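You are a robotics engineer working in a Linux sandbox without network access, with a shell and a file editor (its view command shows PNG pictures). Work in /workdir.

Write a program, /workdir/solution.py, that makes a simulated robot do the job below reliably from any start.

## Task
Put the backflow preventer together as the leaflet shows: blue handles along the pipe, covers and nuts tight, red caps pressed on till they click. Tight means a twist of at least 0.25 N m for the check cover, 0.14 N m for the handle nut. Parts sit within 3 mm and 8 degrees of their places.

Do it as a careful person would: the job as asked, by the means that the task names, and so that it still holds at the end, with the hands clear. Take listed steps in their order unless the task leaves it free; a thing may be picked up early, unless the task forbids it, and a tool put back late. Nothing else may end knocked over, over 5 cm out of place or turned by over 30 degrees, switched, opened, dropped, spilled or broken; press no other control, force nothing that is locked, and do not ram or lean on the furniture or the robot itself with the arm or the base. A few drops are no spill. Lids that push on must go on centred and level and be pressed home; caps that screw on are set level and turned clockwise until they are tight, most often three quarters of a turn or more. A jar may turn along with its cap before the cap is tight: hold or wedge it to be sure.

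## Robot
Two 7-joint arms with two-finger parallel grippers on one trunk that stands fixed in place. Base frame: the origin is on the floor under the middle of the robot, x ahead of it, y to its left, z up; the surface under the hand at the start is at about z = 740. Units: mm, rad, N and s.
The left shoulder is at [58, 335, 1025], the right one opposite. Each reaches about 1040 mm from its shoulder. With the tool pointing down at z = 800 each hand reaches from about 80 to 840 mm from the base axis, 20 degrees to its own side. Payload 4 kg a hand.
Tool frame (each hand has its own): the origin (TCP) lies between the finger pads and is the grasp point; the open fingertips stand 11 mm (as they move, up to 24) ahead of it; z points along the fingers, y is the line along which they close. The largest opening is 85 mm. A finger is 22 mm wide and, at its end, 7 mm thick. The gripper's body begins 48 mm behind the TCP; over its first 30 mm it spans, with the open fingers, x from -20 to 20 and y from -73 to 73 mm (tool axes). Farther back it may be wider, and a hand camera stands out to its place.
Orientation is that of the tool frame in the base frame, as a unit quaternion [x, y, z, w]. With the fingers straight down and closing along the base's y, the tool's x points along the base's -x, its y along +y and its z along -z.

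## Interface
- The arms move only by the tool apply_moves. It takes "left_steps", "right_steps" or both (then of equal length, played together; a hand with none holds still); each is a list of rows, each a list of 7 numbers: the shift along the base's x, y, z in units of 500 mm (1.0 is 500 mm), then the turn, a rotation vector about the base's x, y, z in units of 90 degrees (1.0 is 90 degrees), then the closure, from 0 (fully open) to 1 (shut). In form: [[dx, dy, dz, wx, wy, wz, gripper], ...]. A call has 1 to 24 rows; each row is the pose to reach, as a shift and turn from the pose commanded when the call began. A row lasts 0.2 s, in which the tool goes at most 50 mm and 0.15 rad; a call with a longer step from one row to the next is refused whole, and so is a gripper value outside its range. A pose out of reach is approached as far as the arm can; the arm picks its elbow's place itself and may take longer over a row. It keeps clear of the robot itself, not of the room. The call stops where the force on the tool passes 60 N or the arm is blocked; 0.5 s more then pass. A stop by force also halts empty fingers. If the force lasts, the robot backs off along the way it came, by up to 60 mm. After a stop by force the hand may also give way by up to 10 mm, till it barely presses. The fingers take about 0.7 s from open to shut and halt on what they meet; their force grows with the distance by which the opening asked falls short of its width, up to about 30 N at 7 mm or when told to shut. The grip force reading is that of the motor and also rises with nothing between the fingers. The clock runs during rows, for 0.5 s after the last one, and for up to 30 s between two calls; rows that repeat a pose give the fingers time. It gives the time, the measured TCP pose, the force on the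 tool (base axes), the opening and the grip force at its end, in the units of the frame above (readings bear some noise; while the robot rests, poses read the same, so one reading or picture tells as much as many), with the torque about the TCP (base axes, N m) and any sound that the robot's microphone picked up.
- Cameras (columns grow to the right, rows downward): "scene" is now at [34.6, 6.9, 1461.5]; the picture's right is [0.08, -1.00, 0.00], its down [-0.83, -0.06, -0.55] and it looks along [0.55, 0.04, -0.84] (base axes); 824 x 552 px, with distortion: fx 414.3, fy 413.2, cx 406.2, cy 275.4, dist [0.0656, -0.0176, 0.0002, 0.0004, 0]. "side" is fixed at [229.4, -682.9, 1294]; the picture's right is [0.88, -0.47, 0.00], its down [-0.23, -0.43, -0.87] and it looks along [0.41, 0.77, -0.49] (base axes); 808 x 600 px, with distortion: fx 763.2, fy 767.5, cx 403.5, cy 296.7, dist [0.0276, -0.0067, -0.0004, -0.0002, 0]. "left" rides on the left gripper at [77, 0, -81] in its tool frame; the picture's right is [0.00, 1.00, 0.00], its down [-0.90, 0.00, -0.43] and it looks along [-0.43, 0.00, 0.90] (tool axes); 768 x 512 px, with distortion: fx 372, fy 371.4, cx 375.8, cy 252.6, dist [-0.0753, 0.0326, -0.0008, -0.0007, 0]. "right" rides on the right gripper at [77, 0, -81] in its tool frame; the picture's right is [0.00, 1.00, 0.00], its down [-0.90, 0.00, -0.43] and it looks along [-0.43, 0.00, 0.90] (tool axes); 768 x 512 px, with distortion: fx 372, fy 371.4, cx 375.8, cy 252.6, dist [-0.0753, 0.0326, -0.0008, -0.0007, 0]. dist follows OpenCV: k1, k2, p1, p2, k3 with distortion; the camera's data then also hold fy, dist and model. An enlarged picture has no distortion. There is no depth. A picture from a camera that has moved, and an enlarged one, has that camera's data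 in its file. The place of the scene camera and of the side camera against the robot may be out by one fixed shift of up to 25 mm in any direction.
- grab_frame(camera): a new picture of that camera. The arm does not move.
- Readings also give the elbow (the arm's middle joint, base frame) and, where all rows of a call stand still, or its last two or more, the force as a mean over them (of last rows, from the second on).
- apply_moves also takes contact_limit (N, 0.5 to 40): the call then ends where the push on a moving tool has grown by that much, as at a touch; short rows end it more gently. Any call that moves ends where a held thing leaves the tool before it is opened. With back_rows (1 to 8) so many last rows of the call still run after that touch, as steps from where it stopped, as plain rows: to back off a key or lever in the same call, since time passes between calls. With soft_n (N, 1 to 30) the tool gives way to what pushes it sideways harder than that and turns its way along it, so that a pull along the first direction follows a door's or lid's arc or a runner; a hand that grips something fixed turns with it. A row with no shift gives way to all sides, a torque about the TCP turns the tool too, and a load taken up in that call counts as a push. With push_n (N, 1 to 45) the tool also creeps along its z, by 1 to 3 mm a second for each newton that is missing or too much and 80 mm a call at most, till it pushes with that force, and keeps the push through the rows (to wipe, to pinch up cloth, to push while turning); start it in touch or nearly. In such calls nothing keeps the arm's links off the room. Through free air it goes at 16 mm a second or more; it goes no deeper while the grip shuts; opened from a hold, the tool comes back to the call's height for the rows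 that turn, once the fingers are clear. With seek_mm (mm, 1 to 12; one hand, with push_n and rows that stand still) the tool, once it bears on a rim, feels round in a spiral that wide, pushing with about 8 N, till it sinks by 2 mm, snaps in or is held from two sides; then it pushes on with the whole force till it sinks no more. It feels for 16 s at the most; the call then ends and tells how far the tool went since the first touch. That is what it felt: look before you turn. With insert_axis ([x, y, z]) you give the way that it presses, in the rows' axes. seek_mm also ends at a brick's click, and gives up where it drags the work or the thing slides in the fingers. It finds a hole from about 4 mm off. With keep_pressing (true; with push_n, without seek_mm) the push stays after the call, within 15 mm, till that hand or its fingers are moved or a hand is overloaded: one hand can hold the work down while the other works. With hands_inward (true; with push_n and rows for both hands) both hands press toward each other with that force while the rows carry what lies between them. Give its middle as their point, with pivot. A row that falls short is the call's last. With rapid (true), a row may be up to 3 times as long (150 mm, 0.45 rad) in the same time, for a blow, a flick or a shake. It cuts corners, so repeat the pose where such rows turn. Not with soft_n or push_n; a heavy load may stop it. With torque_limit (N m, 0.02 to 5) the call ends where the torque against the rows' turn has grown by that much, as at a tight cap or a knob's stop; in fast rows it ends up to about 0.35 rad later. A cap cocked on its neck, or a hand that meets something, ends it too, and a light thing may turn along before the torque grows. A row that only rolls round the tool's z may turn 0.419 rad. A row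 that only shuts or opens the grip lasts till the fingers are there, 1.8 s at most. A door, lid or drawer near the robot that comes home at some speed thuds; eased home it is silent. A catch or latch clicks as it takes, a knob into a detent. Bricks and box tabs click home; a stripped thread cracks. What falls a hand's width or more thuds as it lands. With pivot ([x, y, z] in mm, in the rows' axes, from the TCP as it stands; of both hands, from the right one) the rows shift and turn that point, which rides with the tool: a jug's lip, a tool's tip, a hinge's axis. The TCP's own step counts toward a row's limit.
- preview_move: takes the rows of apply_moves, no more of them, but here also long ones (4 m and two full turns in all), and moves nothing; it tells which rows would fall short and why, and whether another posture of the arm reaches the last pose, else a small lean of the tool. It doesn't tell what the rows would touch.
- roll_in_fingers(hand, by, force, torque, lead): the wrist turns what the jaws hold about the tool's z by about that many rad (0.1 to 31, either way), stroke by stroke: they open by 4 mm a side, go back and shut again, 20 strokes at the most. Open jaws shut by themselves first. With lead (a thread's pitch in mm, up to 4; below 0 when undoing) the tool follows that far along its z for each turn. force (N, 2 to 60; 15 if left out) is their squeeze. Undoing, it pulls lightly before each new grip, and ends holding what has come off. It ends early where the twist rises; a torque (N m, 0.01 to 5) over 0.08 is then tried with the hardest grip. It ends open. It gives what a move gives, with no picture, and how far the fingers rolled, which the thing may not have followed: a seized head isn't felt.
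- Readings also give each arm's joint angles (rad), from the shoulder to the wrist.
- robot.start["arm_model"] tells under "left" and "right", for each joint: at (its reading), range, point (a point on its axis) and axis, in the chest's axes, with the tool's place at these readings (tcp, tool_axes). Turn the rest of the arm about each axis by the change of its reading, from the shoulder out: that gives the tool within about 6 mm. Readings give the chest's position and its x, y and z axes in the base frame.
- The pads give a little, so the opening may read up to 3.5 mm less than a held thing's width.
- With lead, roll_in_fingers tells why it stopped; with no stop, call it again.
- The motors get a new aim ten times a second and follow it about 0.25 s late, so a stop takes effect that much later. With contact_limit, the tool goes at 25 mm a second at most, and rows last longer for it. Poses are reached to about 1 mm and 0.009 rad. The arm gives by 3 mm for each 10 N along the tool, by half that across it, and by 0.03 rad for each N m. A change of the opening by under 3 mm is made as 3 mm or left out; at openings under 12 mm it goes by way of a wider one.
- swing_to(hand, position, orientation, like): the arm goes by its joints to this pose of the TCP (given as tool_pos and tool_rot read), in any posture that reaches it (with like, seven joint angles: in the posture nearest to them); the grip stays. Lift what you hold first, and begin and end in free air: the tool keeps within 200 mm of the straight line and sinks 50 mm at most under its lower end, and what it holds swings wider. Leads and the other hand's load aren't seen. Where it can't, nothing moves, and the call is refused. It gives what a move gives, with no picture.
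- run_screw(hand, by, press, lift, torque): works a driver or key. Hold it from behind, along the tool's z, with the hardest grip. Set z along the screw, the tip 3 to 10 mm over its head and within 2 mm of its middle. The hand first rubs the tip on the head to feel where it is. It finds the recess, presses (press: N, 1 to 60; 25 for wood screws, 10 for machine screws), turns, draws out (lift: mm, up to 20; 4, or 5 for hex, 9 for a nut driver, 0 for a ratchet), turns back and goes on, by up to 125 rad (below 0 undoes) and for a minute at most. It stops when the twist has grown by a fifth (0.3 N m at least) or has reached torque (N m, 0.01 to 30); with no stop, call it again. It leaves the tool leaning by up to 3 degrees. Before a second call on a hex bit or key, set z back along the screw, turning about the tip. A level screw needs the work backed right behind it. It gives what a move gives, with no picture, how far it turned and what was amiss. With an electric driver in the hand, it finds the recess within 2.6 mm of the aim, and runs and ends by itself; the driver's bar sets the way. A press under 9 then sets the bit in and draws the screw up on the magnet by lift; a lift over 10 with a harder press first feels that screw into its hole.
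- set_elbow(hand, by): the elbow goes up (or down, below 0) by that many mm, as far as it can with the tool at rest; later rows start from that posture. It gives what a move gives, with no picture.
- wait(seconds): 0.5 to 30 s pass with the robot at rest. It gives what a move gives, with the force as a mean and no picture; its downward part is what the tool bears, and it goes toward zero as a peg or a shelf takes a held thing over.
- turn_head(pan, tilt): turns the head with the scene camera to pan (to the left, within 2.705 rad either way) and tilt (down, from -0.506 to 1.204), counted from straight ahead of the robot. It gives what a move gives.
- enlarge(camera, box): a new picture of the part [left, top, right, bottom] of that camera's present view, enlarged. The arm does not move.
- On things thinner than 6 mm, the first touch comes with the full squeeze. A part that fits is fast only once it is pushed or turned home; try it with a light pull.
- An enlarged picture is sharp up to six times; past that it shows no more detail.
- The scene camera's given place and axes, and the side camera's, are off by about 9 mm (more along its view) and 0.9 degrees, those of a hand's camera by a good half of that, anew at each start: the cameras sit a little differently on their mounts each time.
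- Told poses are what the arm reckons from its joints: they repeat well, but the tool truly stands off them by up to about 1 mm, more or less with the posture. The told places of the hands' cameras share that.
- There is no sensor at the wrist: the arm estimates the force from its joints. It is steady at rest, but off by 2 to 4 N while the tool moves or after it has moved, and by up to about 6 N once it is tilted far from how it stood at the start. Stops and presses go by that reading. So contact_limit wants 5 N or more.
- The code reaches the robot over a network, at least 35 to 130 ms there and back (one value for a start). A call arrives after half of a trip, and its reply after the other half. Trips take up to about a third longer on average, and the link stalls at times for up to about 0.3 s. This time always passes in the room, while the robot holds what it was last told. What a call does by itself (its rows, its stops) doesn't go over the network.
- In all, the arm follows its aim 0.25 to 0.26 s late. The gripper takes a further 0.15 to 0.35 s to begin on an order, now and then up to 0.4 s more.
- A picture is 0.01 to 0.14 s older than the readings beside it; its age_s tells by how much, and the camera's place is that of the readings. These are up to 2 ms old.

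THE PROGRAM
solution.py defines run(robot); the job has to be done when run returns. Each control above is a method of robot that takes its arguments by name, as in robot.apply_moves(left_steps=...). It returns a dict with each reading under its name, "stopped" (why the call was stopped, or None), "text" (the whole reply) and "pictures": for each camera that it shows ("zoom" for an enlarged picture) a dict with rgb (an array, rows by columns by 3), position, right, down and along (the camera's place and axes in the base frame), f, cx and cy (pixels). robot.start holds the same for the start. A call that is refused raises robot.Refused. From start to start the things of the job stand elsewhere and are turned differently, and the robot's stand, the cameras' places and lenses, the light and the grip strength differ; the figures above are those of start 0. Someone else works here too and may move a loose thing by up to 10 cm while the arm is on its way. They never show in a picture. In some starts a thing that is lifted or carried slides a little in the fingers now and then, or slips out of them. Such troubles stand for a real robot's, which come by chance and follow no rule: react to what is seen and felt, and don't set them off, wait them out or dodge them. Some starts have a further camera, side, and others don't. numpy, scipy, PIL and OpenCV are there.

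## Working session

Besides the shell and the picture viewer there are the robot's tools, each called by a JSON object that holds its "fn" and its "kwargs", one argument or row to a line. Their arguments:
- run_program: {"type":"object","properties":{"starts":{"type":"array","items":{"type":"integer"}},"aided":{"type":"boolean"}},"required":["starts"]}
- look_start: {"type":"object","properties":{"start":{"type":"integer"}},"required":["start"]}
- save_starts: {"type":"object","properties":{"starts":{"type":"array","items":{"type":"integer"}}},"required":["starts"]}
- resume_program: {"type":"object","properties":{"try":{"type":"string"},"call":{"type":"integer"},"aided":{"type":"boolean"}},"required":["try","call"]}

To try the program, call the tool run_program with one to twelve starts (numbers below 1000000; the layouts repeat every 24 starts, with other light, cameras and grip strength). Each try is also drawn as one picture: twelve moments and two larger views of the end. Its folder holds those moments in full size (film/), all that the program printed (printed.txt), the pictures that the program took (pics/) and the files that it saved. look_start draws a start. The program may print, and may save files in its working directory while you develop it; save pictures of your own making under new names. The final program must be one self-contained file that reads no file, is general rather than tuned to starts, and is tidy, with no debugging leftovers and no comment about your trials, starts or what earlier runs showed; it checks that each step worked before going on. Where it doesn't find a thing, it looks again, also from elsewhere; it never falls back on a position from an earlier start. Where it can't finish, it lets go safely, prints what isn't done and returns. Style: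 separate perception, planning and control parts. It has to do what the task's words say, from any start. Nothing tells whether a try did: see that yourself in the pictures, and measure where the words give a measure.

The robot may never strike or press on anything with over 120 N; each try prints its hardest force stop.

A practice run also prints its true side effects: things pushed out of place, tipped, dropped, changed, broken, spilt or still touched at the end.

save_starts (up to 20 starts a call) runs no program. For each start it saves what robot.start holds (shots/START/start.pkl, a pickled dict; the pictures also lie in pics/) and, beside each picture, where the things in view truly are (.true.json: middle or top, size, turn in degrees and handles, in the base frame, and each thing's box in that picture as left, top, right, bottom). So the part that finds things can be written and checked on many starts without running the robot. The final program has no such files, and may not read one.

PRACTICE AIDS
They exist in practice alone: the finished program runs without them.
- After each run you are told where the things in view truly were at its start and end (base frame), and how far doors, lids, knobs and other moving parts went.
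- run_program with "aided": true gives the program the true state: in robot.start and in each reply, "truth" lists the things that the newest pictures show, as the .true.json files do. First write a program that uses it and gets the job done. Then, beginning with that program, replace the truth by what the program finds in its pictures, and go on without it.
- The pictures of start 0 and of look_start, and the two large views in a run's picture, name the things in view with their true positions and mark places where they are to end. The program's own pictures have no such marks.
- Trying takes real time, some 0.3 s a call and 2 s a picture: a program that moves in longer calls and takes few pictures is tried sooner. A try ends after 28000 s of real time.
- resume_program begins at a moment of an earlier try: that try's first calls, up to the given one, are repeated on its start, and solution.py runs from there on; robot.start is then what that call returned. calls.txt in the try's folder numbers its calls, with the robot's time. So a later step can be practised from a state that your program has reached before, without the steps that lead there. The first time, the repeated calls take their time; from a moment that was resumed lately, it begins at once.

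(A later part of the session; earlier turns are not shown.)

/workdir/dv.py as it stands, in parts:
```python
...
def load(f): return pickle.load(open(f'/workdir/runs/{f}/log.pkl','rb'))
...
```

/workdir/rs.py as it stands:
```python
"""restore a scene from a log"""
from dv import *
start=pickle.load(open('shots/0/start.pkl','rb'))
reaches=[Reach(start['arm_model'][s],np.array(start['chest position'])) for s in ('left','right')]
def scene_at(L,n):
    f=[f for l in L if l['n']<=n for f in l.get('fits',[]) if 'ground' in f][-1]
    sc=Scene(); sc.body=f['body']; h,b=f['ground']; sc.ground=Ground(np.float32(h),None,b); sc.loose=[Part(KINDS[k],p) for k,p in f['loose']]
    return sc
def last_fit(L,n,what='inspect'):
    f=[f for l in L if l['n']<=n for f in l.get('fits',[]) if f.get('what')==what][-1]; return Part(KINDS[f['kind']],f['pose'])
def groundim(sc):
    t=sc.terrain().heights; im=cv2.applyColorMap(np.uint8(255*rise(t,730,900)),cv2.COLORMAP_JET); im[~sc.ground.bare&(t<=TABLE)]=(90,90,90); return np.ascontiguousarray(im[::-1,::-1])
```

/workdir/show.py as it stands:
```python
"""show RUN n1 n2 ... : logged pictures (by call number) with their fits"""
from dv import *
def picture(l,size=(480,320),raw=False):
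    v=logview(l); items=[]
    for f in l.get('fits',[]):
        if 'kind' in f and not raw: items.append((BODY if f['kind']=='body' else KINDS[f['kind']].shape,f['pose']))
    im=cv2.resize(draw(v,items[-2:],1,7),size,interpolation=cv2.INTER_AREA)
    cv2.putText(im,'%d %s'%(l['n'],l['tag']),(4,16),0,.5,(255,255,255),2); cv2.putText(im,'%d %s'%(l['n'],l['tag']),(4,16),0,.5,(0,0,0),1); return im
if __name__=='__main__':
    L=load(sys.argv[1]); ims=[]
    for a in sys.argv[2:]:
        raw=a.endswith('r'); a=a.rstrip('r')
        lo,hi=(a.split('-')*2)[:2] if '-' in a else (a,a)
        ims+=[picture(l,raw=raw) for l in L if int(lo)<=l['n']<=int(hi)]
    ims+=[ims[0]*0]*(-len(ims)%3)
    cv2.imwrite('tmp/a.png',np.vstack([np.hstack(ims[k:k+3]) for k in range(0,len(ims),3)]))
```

```bash
cd /workdir && n=$(grep -n "===== nut" runs/024_start39/say.txt | head -1 | cut -d: -f1); tail -n +$n runs/024_start39/say.txt | grep -v "^  \.[0-9]* [0-9.]*  *\(left_st\|right_s\)=[0-9]* \|roll_" | cut -c1-170 | head -60; grep -h -B3 "has moved" runs/024_start4[26]/say.txt | cut -c1-150; python3 - <<'EOF'
from rs import *
print(start['arm_model']['left']['range'])
for s in (28,31,33,39,42,46):
    L=load(f'024_start{s}'); Q=np.array([l['state'][l['cam']+'_joint angles'] for l in L]); print(s,Q.min(0),Q.max(0))
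EOF
```

```text
===== nut right (128, 0) [ 782. -350.  770.] 1108.2 real 2274
inspect nut [ 780.8  -350.52  761.08] moved [-0.78 -0.47 -9.04] foot 757.9 tilt 0.0 match 0.80 out 0.50
plan (10, 3.2, 2) w 13.1 cost 4.8 lean 10 -> [ 460. -200.  740.] cost 6.1 drop 1.5 lean 10
last look match 0.88 all 0.82 [-0.04  0.01  0.19]
  .521 1133.8  contact=6.0 right_s=6 [776.5, -350.7, 782.8] F[0.3, 0.2, -0.7] T0.08 o23.8/0.1 q[0.2, 1.0, 0.2]
  .523 1137.9  contact=15 right_s=10 [777.0, -351.2, 808.2] F[-0.6, 1.0, -0.9] T-0.21 o12.9/26.5 q[0.2, 1.0, 0.1]
load nut shift [-0.06  0.05 -0.18] turn [-0.1 -0.3  0.1] match 0.93
  .526 1144.5  contact=6.0 right_s=9 [457.0, -202.1, 766.2] F[0.4, -1.6, -0.1] T0.08 o12.9/26.3 q[-0.0, 0.2, 0.4] stopped in row 9 (right hand): TOUCH
===== nut right (128, 0) [ 461. -200.  745.] 1147.5 real 2321
inspect nut [ 460.72 -201.02  743.07] moved [ 0.04 -0.93 -1.6 ] foot 739.9 tilt 0.0 match 0.78 out 0.55
plan (0, 3.2, 2) w 13.1 cost 5.4 lean 0 -> (128, 0) cost 0.0 drop 0.0 lean 0
last look match 0.89 all 0.82 [ 0.03 -0.03  0.15]
  .536 1164.4  contact=6.0 right_s=6 [460.1, -201.7, 765.1] F[0.2, 1.1, -0.7] T0.0 o23.1/0.1 q[0.0, 0.5, 0.3]
  .538 1168.5  contact=15 right_s=10 [460.6, -201.2, 790.3] F[1.0, 1.6, -2.1] T-0.02 o12.9/27.6 q[0.1, 0.6, 0.3]
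load nut shift [ 0.02  0.   -0.08] turn [-0.  -0.2 -0. ] match 0.96
body [ 0.32 -0.89  0.75] [-0.03 -0.01 -0.56] z 741.44 match 0.32
load nut shift [ 0.1   0.03 -0.18] turn [-0.  -0.3 -0. ] match 0.94
body [ 0.39 -0.02 -0.06] [-0.12 -0.07 -0.05] z 741.38 match 0.26
SETBACK nut Missing the body is not where it was
  .546 1179.0  contact=6.0 right_s=9 [539.4, 119.4, 765.4] F[-0.9, 0.8, 0.6] T0.05 o12.9/28.5 q[0.1, 1.1, -0.2]
survey body [544.62 -49.99 740.13] -1.8227409534301242 0.5938721717824615
stock nut[540. 121. 743.] t0 r0.50; nut[932.  32. 772.] t60 r0.30;
slide [0. 0. 0.]
inspect nut [671.06 -53.11 821.42] moved [-1.59  0.87 -3.57] foot 813.6 tilt 98.0 match 0.37 out 0.02
inspect nut [665.71 -49.72 812.04] moved [ -6.94   4.26 -12.95] foot 804.4 tilt 90.6 match 0.68 out 0.04
  at place nut [-0.01  0.76 -1.15] tilt 2.6 yaw 29 match 0.28 no
  at place nut [-7.02  7.25 -6.71] tilt 90.7 yaw -1 match 0.68 no
===== nut left (-128, 0) [540. 121. 743.] 1240.0 real 2439
inspect nut [539.   120.79 743.87] moved [-0.53 -0.13  1.17] foot 740.7 tilt 0.0 match 0.82 out 0.51
plan (0, 3.2, 2) w 13.1 cost 4.0 lean 0 -> (-128, 0) cost 0.0 drop 0.0 lean 0
last look match 0.81 all 0.82 [-0.05  0.04  0.12]
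  .590 1263.4  contact=6.0 left_st=6 [539.6, 121.8, 765.4] F[-0.5, 0.0, 4.4] T0.14 o22.8/0.1 q[-0.1, 0.7, -0.0]
  .592 1267.7  contact=15 left_st=10 [539.3, 121.1, 791.4] F[-1.7, 1.0, 0.4] T-0.09 o12.9/24.0 q[-0.2, 0.8, -0.0]
load nut shift [-0.2  -0.06  0.13] turn [-0.  -0.2 -0.3] match 0.85
body [-3.32  3.83  0.23] [ 0.04 -0.02  0.33] z 740.36 match 0.60
load nut shift [-0.17 -0.09  0.1 ] turn [ 0.  -0.1 -0.6] match 0.85
body [ 0.05  0.25 -0.24] [ 0.    0.03 -0.04] z 740.12 match 0.66
correct [ 0.05  0.27 -0.47] [-0.12  0.01 -0.05]
  .600 1275.5  contact=6.0 left_st=6 [414.2, -42.9, 852.4] F[-1.5, -0.7, 6.7] T0.18 o12.9/23.7 q[-0.2, 0.9, -0.1]
lowered short 0.87 [0.55 0.1 ]
  .601 1277.3  push_n=6 insert_=[0, 0, -1] left_st=6 [414.2, -42.9, 852.4] F[-1.5, -0.5, 6.9] T0.17 o12.9/23.0 q[-0.2, 0.9, -0.1]
rolled 7.5 height 84.8 tips 86.83
rolled 7.5 height 83.3 tips 81.13
rolled 7.5 height 81.8 tips 79.83
rolled 7.5 height 80.3 tips 79.83
rolled 7.5 height 78.8 tips 80.23
rolled 0.2 height 78.4 tips 80.43
  at place nut [ 0.2  -0.05  0.77] tilt 0.8 yaw -23 match 0.81 HOME
===== nut right (128, 0) [666. -50. 812.] 1487.2 real 3288
inspect nut [670.58 -55.25 824.32] moved [ 4.86 -5.53 12.28] foot 817.2 tilt 83.0 match 0.33 out 0.00
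inspect nut [670.64 -54.9  824.2 ] moved [ 4.93 -5.19 12.16] foot 821.0 tilt 0.0 match 0.26 out 0.00
SETBACK nut Missing the nut is not where it was seen
survey body [541.88 -49.09 740.01] -2.0512989022486448 0.6104387373122298
stock nut[ 589. -104.  760.] t79 r0.36;
slide [0. 0. 0.]
===== nut right (128, 0) [ 589. -104.  760.] 1549.8 real 3373
inspect nut [ 591.92 -104.3   747.62] moved [  2.55  -0.74 -12.55] foot 740.0 tilt 85.9 match 0.43 out 0.33
inspect nut [ 592.23 -104.93  747.19] moved [  2.85  -1.36 -12.97] foot 740.0 tilt 95.1 match 0.28 out 0.28
SETBACK nut Missing the nut is not where it was seen
survey body [543.32 -49.24 739.98] -2.2974284626562267 0.6738150879042525
  .126 205.0  right_s=23 [734.1, -172.0, 813.5] F[2.1, 1.3, -0.7] T-0.06 o26.9/0.0 q[-0.4, 1.4, -0.7]
  .127 206.3  right_s=4 [734.3, -172.3, 796.3] F[2.4, 1.8, 0.6] T-0.01 o26.9/0.1 q[-0.4, 1.3, -0.7]
last look match 0.08 all 0.47 [ 0.11 -0.12 -0.18]
SETBACK cap Setback the cap has moved
--
  .144 243.3  left_st=23 [729.9, 344.7, 826.1] F[-0.1, -1.1, -0.1] T0.01 o26.8/0.1 q[-0.4, 1.2, -0.5]
  .145 246.5  left_st=13 [731.5, 347.3, 797.3] F[-0.3, -1.1, -0.3] T0.02 o26.8/0.0 q[-0.2, 1.2, -1.4]
last look match 0.01 all 0.47 [ 0.1   0.07 -0.1 ]
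SETBACK cap Setback the cap has moved
[[-3.05433, 3.05433], [-2.19911, 2.19911], [-3.05433, 3.05433], [0.03491, 2.53073], [-3.05433, 3.05433], [-2.04204, 2.04204], [-3.05433, 3.05433]]
28 [-1.21  0.08 -1.94  0.3  -2.75 -1.94 -2.48] [1.31 1.51 0.89 2.3  1.16 1.59 3.06]
31 [-0.78  0.09 -1.16  0.58 -0.76  0.41 -2.23] [0.85 1.2  0.62 2.34 1.09 1.59 1.93]
33 [-1.03  0.11 -0.97  0.52 -0.76 -0.07 -2.63] [0.99 1.22 0.62 2.21 0.97 1.68 2.59]
39 [-1.19  0.1  -1.08  0.48 -0.79  0.19 -2.46] [0.91 1.23 0.58 2.14 1.31 1.64 2.04]
42 [-1.23  0.11 -1.13  0.64 -0.69  0.07 -2.44] [0.81 1.21 0.55 2.27 1.15 1.59 1.89]
46 [-1.31  0.12 -1.22  0.64 -0.64 -0.23 -2.61] [0.68 1.32 0.5  2.3  1.31 1.85 1.93]
```

```bash
cd /workdir && rm -f tmp/a.png; grep "^body\|=====\|^calib\|^survey" runs/024_start39/say.txt | cut -c1-100 | awk '/=====/{printf "\n%s %s: ",$2,$3; next} {printf "%s | ", $0}' | sed 's/body //g; s/match //g; s/  */ /g' | tail -n 13 | cut -c1-330;  python3 show.py 024_start39 541-544 515-517
```

```text
gasket left: [-0.02 -1.14 -0.22] [-0.51 0.05 -0.21] z 740.66 0.67 | [ 0.1 0.18 -0.19] [-0.75 0.01 0. ] z 740.46 0.68 | 
gasket right: [ 1.5 1.56 -0.61] [-0.05 -0.13 -0.69] z 739.85 0.71 | [ 0.08 -0.09 0.08] [-0.18 -0.38 0.02] z 739.93 0.71 | 
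cover left: [-1.73 -0.63 0.63] [0. 0.09 0.99] z 740.56 0.60 | [0.12 0.47 0.04] [-0.02 0.04 0.02] z 740.60 0.62 | 
cover right: [ 1.59 0.5 -0.46] [-0.06 -0.03 -0.84] z 740.13 0.65 | [-0.17 -0.64 -0.41] [-0.17 -0.15 -0.06] z 739.73 0.70 | 
handle right: [-0.39 -0.86 -0.47] [-0. 0.04 -0.1 ] z 739.26 0.60 | [ 0.36 -0.24 0.59] [0.08 0.08 0.05] z 739.85 0.59 | 
handle left: [-0.97 3.69 0.33] [-0.03 -0.01 0.43] z 740.17 0.54 | [0.04 1.01 0.52] [ 0.04 -0.06 0.34] z 740.69 0.58 | 
nut right: 
nut right: [ 0.32 -0.89 0.75] [-0.03 -0.01 -0.56] z 741.44 0.32 | [ 0.39 -0.02 -0.06] [-0.12 -0.07 -0.05] z 741.38 0.26 | survey [544.62 -49.99 740.13] -1.8227409534301242 0.5938721717824615 | 
nut left: [-3.32 3.83 0.23] [ 0.04 -0.02 0.33] z 740.36 0.60 | [ 0.05 0.25 -0.24] [ 0. 0.03 -0.04] z 740.12 0.66 | 
nut right: survey [541.88 -49.09 740.01] -2.0512989022486448 0.6104387373122298 | 
nut right: survey [543.32 -49.24 739.98] -2.2974284626562267 0.6738150879042525 | 
nut left: 
nut right: [-1.13 -1.39 -0.73] [-0.02 0.07 0.2 ] z 739.25 0.59 | [0.22 0.32 0.44] [-0.12 0.05 -0.11] z 739.69 0.62 | 
```

View /workdir/tmp/a.png

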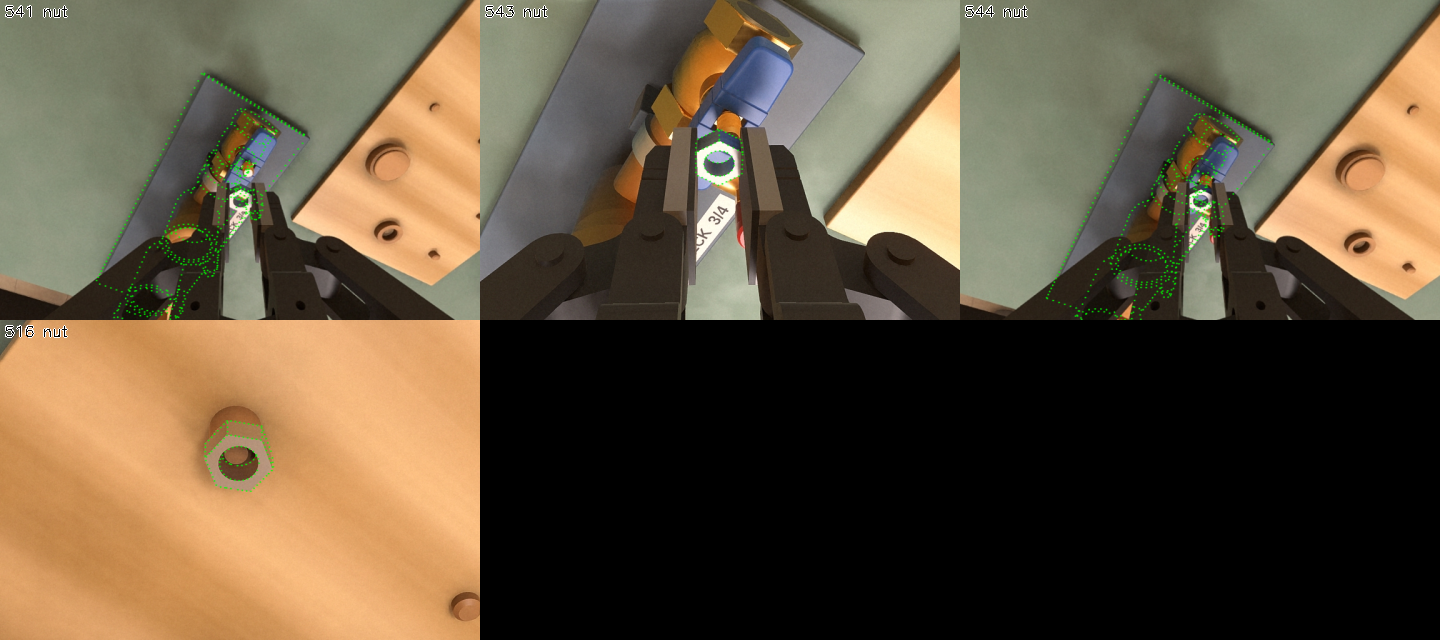

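```bash
cd /workdir && wc -l src/*.py && cat mk.sh && cat devrun.py && cat src/00_dev.py src/10_geometry.py src/20_parts.py
```

```text
    24 src/00_dev.py
   194 src/10_geometry.py
   155 src/20_parts.py
   230 src/30_vision.py
   283 src/32_find.py
    93 src/34_measure.py
    85 src/40_arm.py
   336 src/42_plan.py
   158 src/60_hand.py
   142 src/62_look.py
   232 src/64_handle.py
   153 src/66_job.py
  2085 total
#!/bin/bash
cat src/[0-9]*.py "$@" > solution.py; python3 -m py_compile solution.py
def run(robot):
    try: Job(robot).run()
    except Exception: import traceback; say(traceback.format_exc()); print("EXC")
    finally: save()
import time, pickle, json, sys
LOG=[]; TAG=['']
def say(*a): print(*a,file=open('say.txt','a'))
def note(**k): LOG[-1].setdefault('fits',[]).append(k)
import numpy as np
np.set_printoptions(precision=2, suppress=True, linewidth=200)
def trace(link,control,arguments,reply):
    link.n=getattr(link,'n',0)+1
    r=link.readings
    if control in ('grab_frame','enlarge'): return
    hs=[h for h in ('left','right') if h+'_steps' in arguments or arguments.get('hand')==h]
    extra=[l[:330].replace('the force on the tool changed by as much as was asked; the commanded pose now lies on the row\'s line, as far along as the tool got','TOUCH') for l in reply['text'].split('\n') if not l.startswith(('left_','right_','chest','head pan','time')) and 'joints allow' not in l]
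    opt=' '.join('%s=%s'%(k[:7],len(v) if k.endswith('steps') else (np.round(v,2).tolist() if not isinstance(v,(str,bool)) else v)) for k,v in arguments.items())
    say('  .%d'%link.n,r['time'],control[:5].replace('apply',''),opt,*['%s F%s T%s o%s/%s q%s'%(r[h+'_tool_pos'],r[h+'_wrist_force'],r[h+'_torque'][2],r[h+'_opening'],r[h+'_finger_force'],[round(r[h+'_joint angles'][k],1) for k in (2,5,6)]) for h in hs or (['left','right'] if control=='wait' else [])],*extra)
def keep(hand,pic,box):
    pic={k:v for k,v in pic.items() if k!='truth'}; pic['rgb']=cv2.imencode('.jpg',np.asarray(pic['rgb'])[...,::-1],[1,97,cv2.IMWRITE_JPEG_SAMPLING_FACTOR,cv2.IMWRITE_JPEG_SAMPLING_FACTOR_444])[1]
    h=hand.side
    LOG.append(dict(n=hand.link.n,tag=TAG[0],cam=h,box=box,pic=pic,mount=hand.mount,tint=hand.tint,state={k:v for k,v in hand.link.readings.items() if k.startswith(h)}))
def save(): pickle.dump(LOG,open('log.pkl','wb'))
SKIP=(); GO_ON=True; T0=time.time()
def report(part,body,place):
    l=inverse(body)@part.pose
    say('  at place',part.kind.name,l[:3,3]-[*place,part.kind.home],'tilt %.1f yaw %.0f match %.2f'%(np.degrees(angle_between(l[:3,2],UP)),np.degrees(heading(l[:3,0])),part.match),'HOME' if sits_home(part,body,place) else 'no')
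    note(what='place',kind=part.kind.name,pose=part.pose)
import itertools
import re
from dataclasses import dataclass
from functools import cached_property, lru_cache

import cv2
import numpy as np
from scipy import ndimage
from scipy.spatial.transform import Rotation

# ======================================================================================
# Geometry. Lengths are in mm, angles in rad; a pose is a 4 x 4 matrix.
# ======================================================================================

X, Y, UP = np.eye(3)


def unit(v):
    return v / np.maximum(np.linalg.norm(v, axis=-1, keepdims=True), 1e-12)


def length(v):
    return float(np.linalg.norm(v))


def turn(rotvec):
    return cv2.Rodrigues(np.asarray(rotvec, float))[0]


def rotvec_of(rot):
    return Rotation.from_matrix(rot).as_rotvec()


def angle_between(a, b):
    return float(np.arctan2(length(np.cross(a, b)), np.dot(a, b)))


def swing(a, b):
    """The shortest rotation that takes direction a to direction b."""
    axis = np.cross(a, b)
    if length(axis) < 1e-9:
        axis = np.cross(a, X if abs(a[0]) < 0.9 else Y)
    return turn(unit(axis) * angle_between(a, b))


def wrap(angle, period=2 * np.pi):
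    return (angle + period / 2) % period - period / 2


def heading(v):
    return float(np.arctan2(v[1], v[0]))


def level(angle):
    """The horizontal direction with this heading."""
    return np.array([np.cos(angle), np.sin(angle), 0.0])


def pose(position=(0, 0, 0), rot=np.eye(3)):
    matrix = np.eye(4)
    matrix[:3, :3], matrix[:3, 3] = rot, position
    return matrix


def inverse(p):
    return pose(-p[:3, :3].T @ p[:3, 3], p[:3, :3].T)


def apply(p, points):
    return np.asarray(points, float) @ p[:3, :3].T + p[:3, 3]


def shifted(p, by):
    return pose(p[:3, 3] + by, p[:3, :3])


def nudged(p, step):
    """The pose shifted by step[:3] and turned about its own origin by step[3:], in outer axes."""
    return pose(p[:3, 3] + step[:3], turn(step[3:]) @ p[:3, :3])


def rise(value, start, end):
    """Goes from 0 at start to 1 at end, in either direction."""
    return np.clip((value - start) / (end - start), 0, 1)


def sphere(step):
    """Directions about this angle apart, in rings from straight up to straight down."""
    return np.array([np.sin(tilt) * level(around) + np.cos(tilt) * UP
                     for tilt in np.linspace(0, np.pi, round(np.pi / step) + 1)
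                     for around in np.linspace(0, 2 * np.pi, max(round(2 * np.pi * np.sin(tilt) / step), 1), False)])


class Shape:
    """A solid made of convex four-sided faces, which can tell the edges that a camera sees of it."""

    def __init__(self, vertices, faces):
        self.vertices, self.faces = np.asarray(vertices, float), np.asarray(faces)
        corner = self.vertices[self.faces]
        self.areas = np.cross(corner[:, 2] - corner[:, 0], corner[:, 3] - corner[:, 1]) / 2
        self.normals = unit(self.areas)
        ends = np.sort(np.stack([self.faces, np.roll(self.faces, -1, 1)], -1).reshape(-1, 2), 1)
        order = np.lexsort(ends.T)
        paired = np.flatnonzero((ends[order[1:]] == ends[order[:-1]]).all(1))
        self.edges = ends[order[paired]]
        self.sides = np.stack([order[paired], order[paired + 1]], 1) // 4
        self.crease = (self.normals[self.sides[:, 0]] * self.normals[self.sides[:, 1]]).sum(1) < 0.88

    def __add__(self, other):
        return Shape(np.vstack([self.vertices, other.vertices]),
                     np.vstack([self.faces, other.faces + len(self.vertices)]))

    def at(self, position=(0, 0, 0), rot=np.eye(3)):
        return Shape(self.vertices @ rot.T + position, self.faces)

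    def facing(self, eye):
        return ((eye - self.vertices[self.faces[:, 0]]) * self.normals).sum(1) > 0

    def hides(self, eye, points):
        """Which of the points lie behind the shape, seen from the eye."""
        front = self.facing(eye)
        corner = self.vertices[self.faces[front]] - eye
        normals, rays = self.normals[front], (points - eye).T.astype(np.float32)
        hidden = normals.astype(np.float32) @ rays < (normals * corner[:, 0]).sum(1)[:, None] - 0.05
        for k in range(4):
            hidden &= np.cross(corner[:, k], corner[:, (k + 1) % 4]).astype(np.float32) @ rays <= 0
        return hidden.any(0)

    def outline(self, eye, spacing):
        """Points along the creases and contours in sight, spaced by an angle of view.

        Gives each point's edge and its share of the way along that edge."""
        front = self.facing(eye)[self.sides]
        shown = np.flatnonzero((front[:, 0] != front[:, 1]) | (self.crease & front.any(1)))
        ends = unit(self.vertices[self.edges[shown]] - eye)
        span = np.linalg.norm(ends[:, 1] - ends[:, 0], axis=1)
        total = np.cumsum(span)
        along = np.arange(spacing / 2, total[-1], spacing)
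        index = np.searchsorted(total, along)
        edge, share = shown[index], 1 - (total[index] - along) / span[index]
        seen = ~self.hides(eye, self.on_edges(edge, share)[0])
        return edge[seen], share[seen]

    def on_edges(self, edge, share):
        a, b = self.vertices[self.edges[edge, 0]], self.vertices[self.edges[edge, 1]]
        return a + (b - a) * share[:, None], unit(b - a)

    def surface(self, eye, count):
        """So many points spread over the surface in sight."""
        corner, chance = self.vertices[self.faces], np.random.default_rng(0)
        seen = np.maximum((self.areas * unit(eye - corner[:, 0])).sum(1), 0)
        points = (corner[chance.choice(len(seen), 3 * count, p=seen / seen.sum())]
                  * chance.dirichlet(np.ones(4), 3 * count)[..., None]).sum(1)
        return np.resize(points[~self.hides(eye, points)], (count, 3))


def skin(rings):
    """The solid bounded by a closed series of rings of points. A ring of like points is a pole."""
    rings = np.asarray(rings, float)
    ring = np.arange(rings.size // 3).reshape(rings.shape[:2])
    pole = np.ptp(rings, axis=1).max(1) < 1e-9
    ring[pole] = ring[pole, :1]
    upper = np.roll(ring, -1, 0)
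    faces = np.stack([ring, np.roll(ring, -1, 1), np.roll(upper, -1, 1), upper], -1)
    return Shape(rings.reshape(-1, 3), faces[~(pole & np.roll(pole, -1))].reshape(-1, 4))


def circle(radius, height, sides, phase=0.0):
    return [radius * level(phase + 2 * np.pi * k / sides) + height * UP for k in range(sides)]


def lathe(profile, sides=24, phase=0.0):
    """The solid swept by a closed (radius, height) profile that runs outward at the bottom."""
    return skin([circle(radius, height, sides, phase) for radius, height in profile])


def rod(radius, bottom, top, sides=24, phase=0.0, chamfer=0.0):
    crown = [(radius, top - chamfer), (radius - chamfer, top)] if chamfer else [(radius, top)]
    return lathe([(0, bottom), (radius, bottom), *crown, (0, top)], sides, phase)


def hexagon(flats, bottom, top, phase=0.0):
    return rod(flats / np.sqrt(3), bottom, top, 6, phase)


def block(low, high):
    return Shape(list(itertools.product(*zip(low, high))),
                 [(0, 1, 3, 2), (4, 6, 7, 5), (0, 4, 5, 1), (2, 3, 7, 6), (0, 2, 6, 4), (1, 5, 7, 3)])


def slab(corners, half):
    """The solid between x = -half and x = half over four (y, z) corners, given counterclockwise."""
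    a, b, c, d = corners
    return Shape([(x, *corner) for x in (-half, half) for corner in (a, d, b, c)], block(-UP, UP).faces)


# ======================================================================================
# The things of the job. A part's frame has its origin under its middle and z along its axis.
# The body's frame has its origin under the plate, x along the pipe and the cocks toward -y.
# ======================================================================================

TABLE, BOARD, CLOTH, TALL = 740.0, 749.0, 800.0, 960.0
CHAMBERS, STEMS = [(-42, 0), (42, 0)], [(-128, 0), (128, 0)]
COCKS = [(-86, -40), (0, -40), (86, -40)]


def pipework_shape():
    shape = rod(16, -110, 110).at((0, 0, 42), turn(Y * np.pi / 2))
    for x, y in CHAMBERS:
        shape += lathe([(0, 21), (16, 21.5), (19.5, 24), (22, 28), (23, 33), (23, 83.1), (19.55, 83.1),
                        (18.35, 81.9), (18.35, 61.1), (0, 61.1)], 40).at((x, y, 0))
    for x, y in STEMS:
        shape += (rod(9.9, 45, 67.8) + rod(5.55, 67, 77.5, 4, np.pi / 4) + rod(4, 77, 89, 16, chamfer=1)).at((x, y, 0))
        valve = hexagon(33, 100.3, 112.7, np.pi / 6) + hexagon(33, 143.3, 155.7, np.pi / 6) + rod(18.55, 82, 94)
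        valve += lathe([(0, 112), (16.2, 112), (18, 118), (19, 124), (19, 132), (18, 138), (16.2, 144), (0, 144)])
        shape += valve.at((0, 0, 42), turn(Y * np.sign(x) * np.pi / 2))
    for x, y in COCKS:
        shape += (hexagon(14.8, 35.3, 56, np.pi / 6) + rod(4.8, 55, 66, 16, chamfer=1)).at((x, y, 0))
        shape += rod(5.9, 5, 38, 12).at((x, 0, 42.1), turn(X * np.pi / 2))
    return shape


def handle_shape():
    def ring(quarter, z):
        half = quarter + [(-x, y) for x, y in quarter[::-1]]
        return [(side * x, side * y, z) for side in (1, -1) for x, y in half]
    rim = [(28.6, 3.7), (28.1, 5.6), (26.6, 7.0), (24.6, 7.6), (9.8, 8.8)]
    hole = [(4.35, 1), (4.35, 2), (4.35, 3), (4.35, 4.35), (2, 4.35)]
    return skin([ring(hole, 0), ring(rim, 0), ring(rim, 11), ring(hole, 11)])


def nut_shape():
    def ring(z):
        return [6.55 / np.cos(wrap(a, np.pi / 3)) * level(a) + z * UP for a in np.arange(24) * np.pi / 12]
    return skin([circle(4.3, 0, 24), ring(0), ring(6.4), circle(4.3, 6.4, 24)])


def wire_points(turns):
    """Points on the spring's wire, about the spring's middle, so many turns from the wire's middle."""
    heights = np.interp(turns, (-4, -3.08, 3.08, 4), (-16, -15.25, 15.25, 16))
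    return np.stack([6.8 * np.cos(2 * np.pi * turns), 6.8 * np.sin(2 * np.pi * turns), heights], -1)


PIPEWORK = pipework_shape()
BODY = PIPEWORK + block((-159.7, -59.4, 0), (159.7, 59.4, 10)) + block((-55, -56.9, 9), (55, -42.8, 10.2))


@dataclass(frozen=True)
class Hold:
    """A way to take a part between the pads, across its axis."""
    width: float
    heights: tuple                  # points of the axis to go for, the best first
    lines: tuple = tuple(range(0, 360, 15))     # headings of the closing line, in degrees
    floor: float = -np.inf          # the pads must stay above this height
    squeeze: float = 8.0            # by how much less than the width the fingers are asked to open
    pitch: float = np.radians(75)   # the part can be fitted with the tool this far off its axis; never if negative


@dataclass(eq=False)
class Kind:
    """A kind of part. Heights are those of its underside in the body's frame."""
    name: str
    shape: Shape
    places: list
    entry: float                    # where it begins to engage
    rest: float                     # where it comes to by a light push
    home: float                     # where it sits at the end
    snag: float                     # stopped this far above its rest, it has not gone in
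    slack: float                    # it may be let go this far above its rest
    holds: list
    spin: float = 0.0               # the turn about its axis after which it looks the same; 0 if round
    two_way: bool = False           # the same either way up
    tight: float = 0.0              # the twist in N m that it must be screwed down with
    lead: float = 0.0               # its thread's pitch

    @cached_property
    def middle(self):
        return self.shape.vertices[:, 2].max() / 2 * UP

    @cached_property
    def radius(self):
        return np.linalg.norm(self.shape.vertices - self.middle, axis=1).max()


FLATS, CORNERS = tuple(range(0, 360, 60)), tuple(range(30, 360, 60))
CAP = Kind("cap", lathe([(0, 11), (5.1, 11), (5.1, 1), (6.1, 0), (8.4, 0), (8.4, 14.8), (7.1, 16), (0, 16)]),
           COCKS, entry=66, rest=56.9, home=55.6, snag=4, slack=3, holds=[Hold(16.8, (11, 8, 14))])
SEAT = Kind("seat", lathe([(8.9, 0), (16.6, 0), (18, 1.4), (18, 30.9), (15.9, 30.9), (14.9, 29.9), (14.9, 4.9),
                           (9.9, 4.9), (8.9, 3.9)], 36),
            CHAMBERS, entry=83.1, rest=61.1, home=61.1, snag=5, slack=9, holds=[Hold(36, (27, 16), pitch=0.7)])
POPPET = Kind("poppet", lathe([(0, 0), (7, 0), (8.4, 1.5), (8.4, 5.3), (13.4, 5.3), (14.4, 6.3), (14.4, 10.1),
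                               (4.5, 12), (4.5, 45.4), (3.3, 46.6), (0, 46.6)], 32),
              CHAMBERS, entry=92, rest=61.5, home=61.5, snag=3, slack=7, holds=[Hold(9, (39, 31), floor=15, pitch=1.6)])
SPRING = Kind("spring", lathe([(6, 0), (7.7, 0), (7.7, 33), (6, 33)]), CHAMBERS, entry=108, rest=72.5, home=72.5,
              snag=6, slack=12, two_way=True, holds=[Hold(15.5, (28, 22), squeeze=3.5)])
GASKET = Kind("gasket", lathe([(18.3, 0), (22.6, 0), (22.6, 3.9), (18.3, 3.9)], 36), CHAMBERS, entry=108, rest=90,
              home=83.1, snag=5, slack=4, two_way=True, holds=[Hold(45.2, (3.1,), squeeze=27, pitch=0.1)])
COVER = Kind("cover", lathe([(0, 18), (23.4, 18), (23.4, 0), (27, 0), (27, 17), (20.2, 21.5), (13, 25), (0, 25)], 36)
             + hexagon(31.4, 21, 38.4, np.pi / 6),
             CHAMBERS, entry=104, rest=79.3, home=75, snag=3.3, slack=0, spin=np.pi / 3, tight=0.25, lead=1.5,
             holds=[Hold(31.4, (34,), FLATS, floor=26, pitch=0.09), Hold(54, (9,), pitch=-1)])
HANDLE = Kind("handle", handle_shape(), STEMS, entry=89, rest=67.8, home=67.8, snag=5, slack=2, spin=np.pi,
              two_way=True, holds=[Hold(17.6, (7,), (90, 270), pitch=0.6), Hold(57.2, (5.5,), (0, 180), pitch=-1)])
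NUT = Kind("nut", nut_shape(), STEMS, entry=89, rest=86.3, home=78.8, snag=2.2, slack=0, spin=np.pi / 3, two_way=True,
           tight=0.14, lead=1.25, holds=[Hold(13.1, (3.2,), FLATS, floor=1, pitch=0.09),
                                         Hold(13.1, (3.2,), FLATS, pitch=-1), Hold(15, (3.2,), CORNERS, pitch=-1)])
WALL_PINCH = Hold(8.8, (), squeeze=6.8)
LEAFLET = [CAP, SEAT, POPPET, SPRING, GASKET, COVER, HANDLE, NUT]


@dataclass(eq=False)
class Part:
    kind: Kind
    pose: np.ndarray
    match: float = 1.0

    @property
    def middle(self):
        return apply(self.pose, self.kind.middle)

    @property
    def tilt(self):
        return angle_between(self.pose[:3, 2], UP)

    @property
    def foot(self):
        return apply(self.pose, self.kind.shape.vertices)[:, 2].min()

    @property
    def solid(self):
        return self.kind.shape, self.pose

    def flipped(self):
        """The same solid, for a part that is the same either way up."""
        return Part(self.kind, self.pose @ pose(2 * self.kind.middle, turn(np.pi * X)), self.match)


def fingertip(opening):
    """How far the fingertips stand ahead of the TCP."""
    return float(np.interp(opening, (0, 17, 29, 42, 59, 72, 85), (24.1, 24.3, 23.7, 22.1, 19.1, 15.5, 11.0)))


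def fingers_shape(opening):
    """Both fingers with their links in the tool's frame, a little larger than they are."""
    gap, tip = opening / 2, fingertip(opening)
    finger = block((-11.5, gap - 0.4, tip - 38), (11.5, gap + 8, tip + 0.5))
    finger += slab([(gap + 1, tip - 48), (gap + 17, tip - 48), (gap + 14, tip - 1), (gap + 1, tip - 1)], 9)
    finger += slab([(max(gap - 9, 0), -64), (78, -64), (gap + 38, tip - 48), (gap + 1, tip - 41)], 17)
    return finger + finger.at(rot=turn(np.pi * UP))
```

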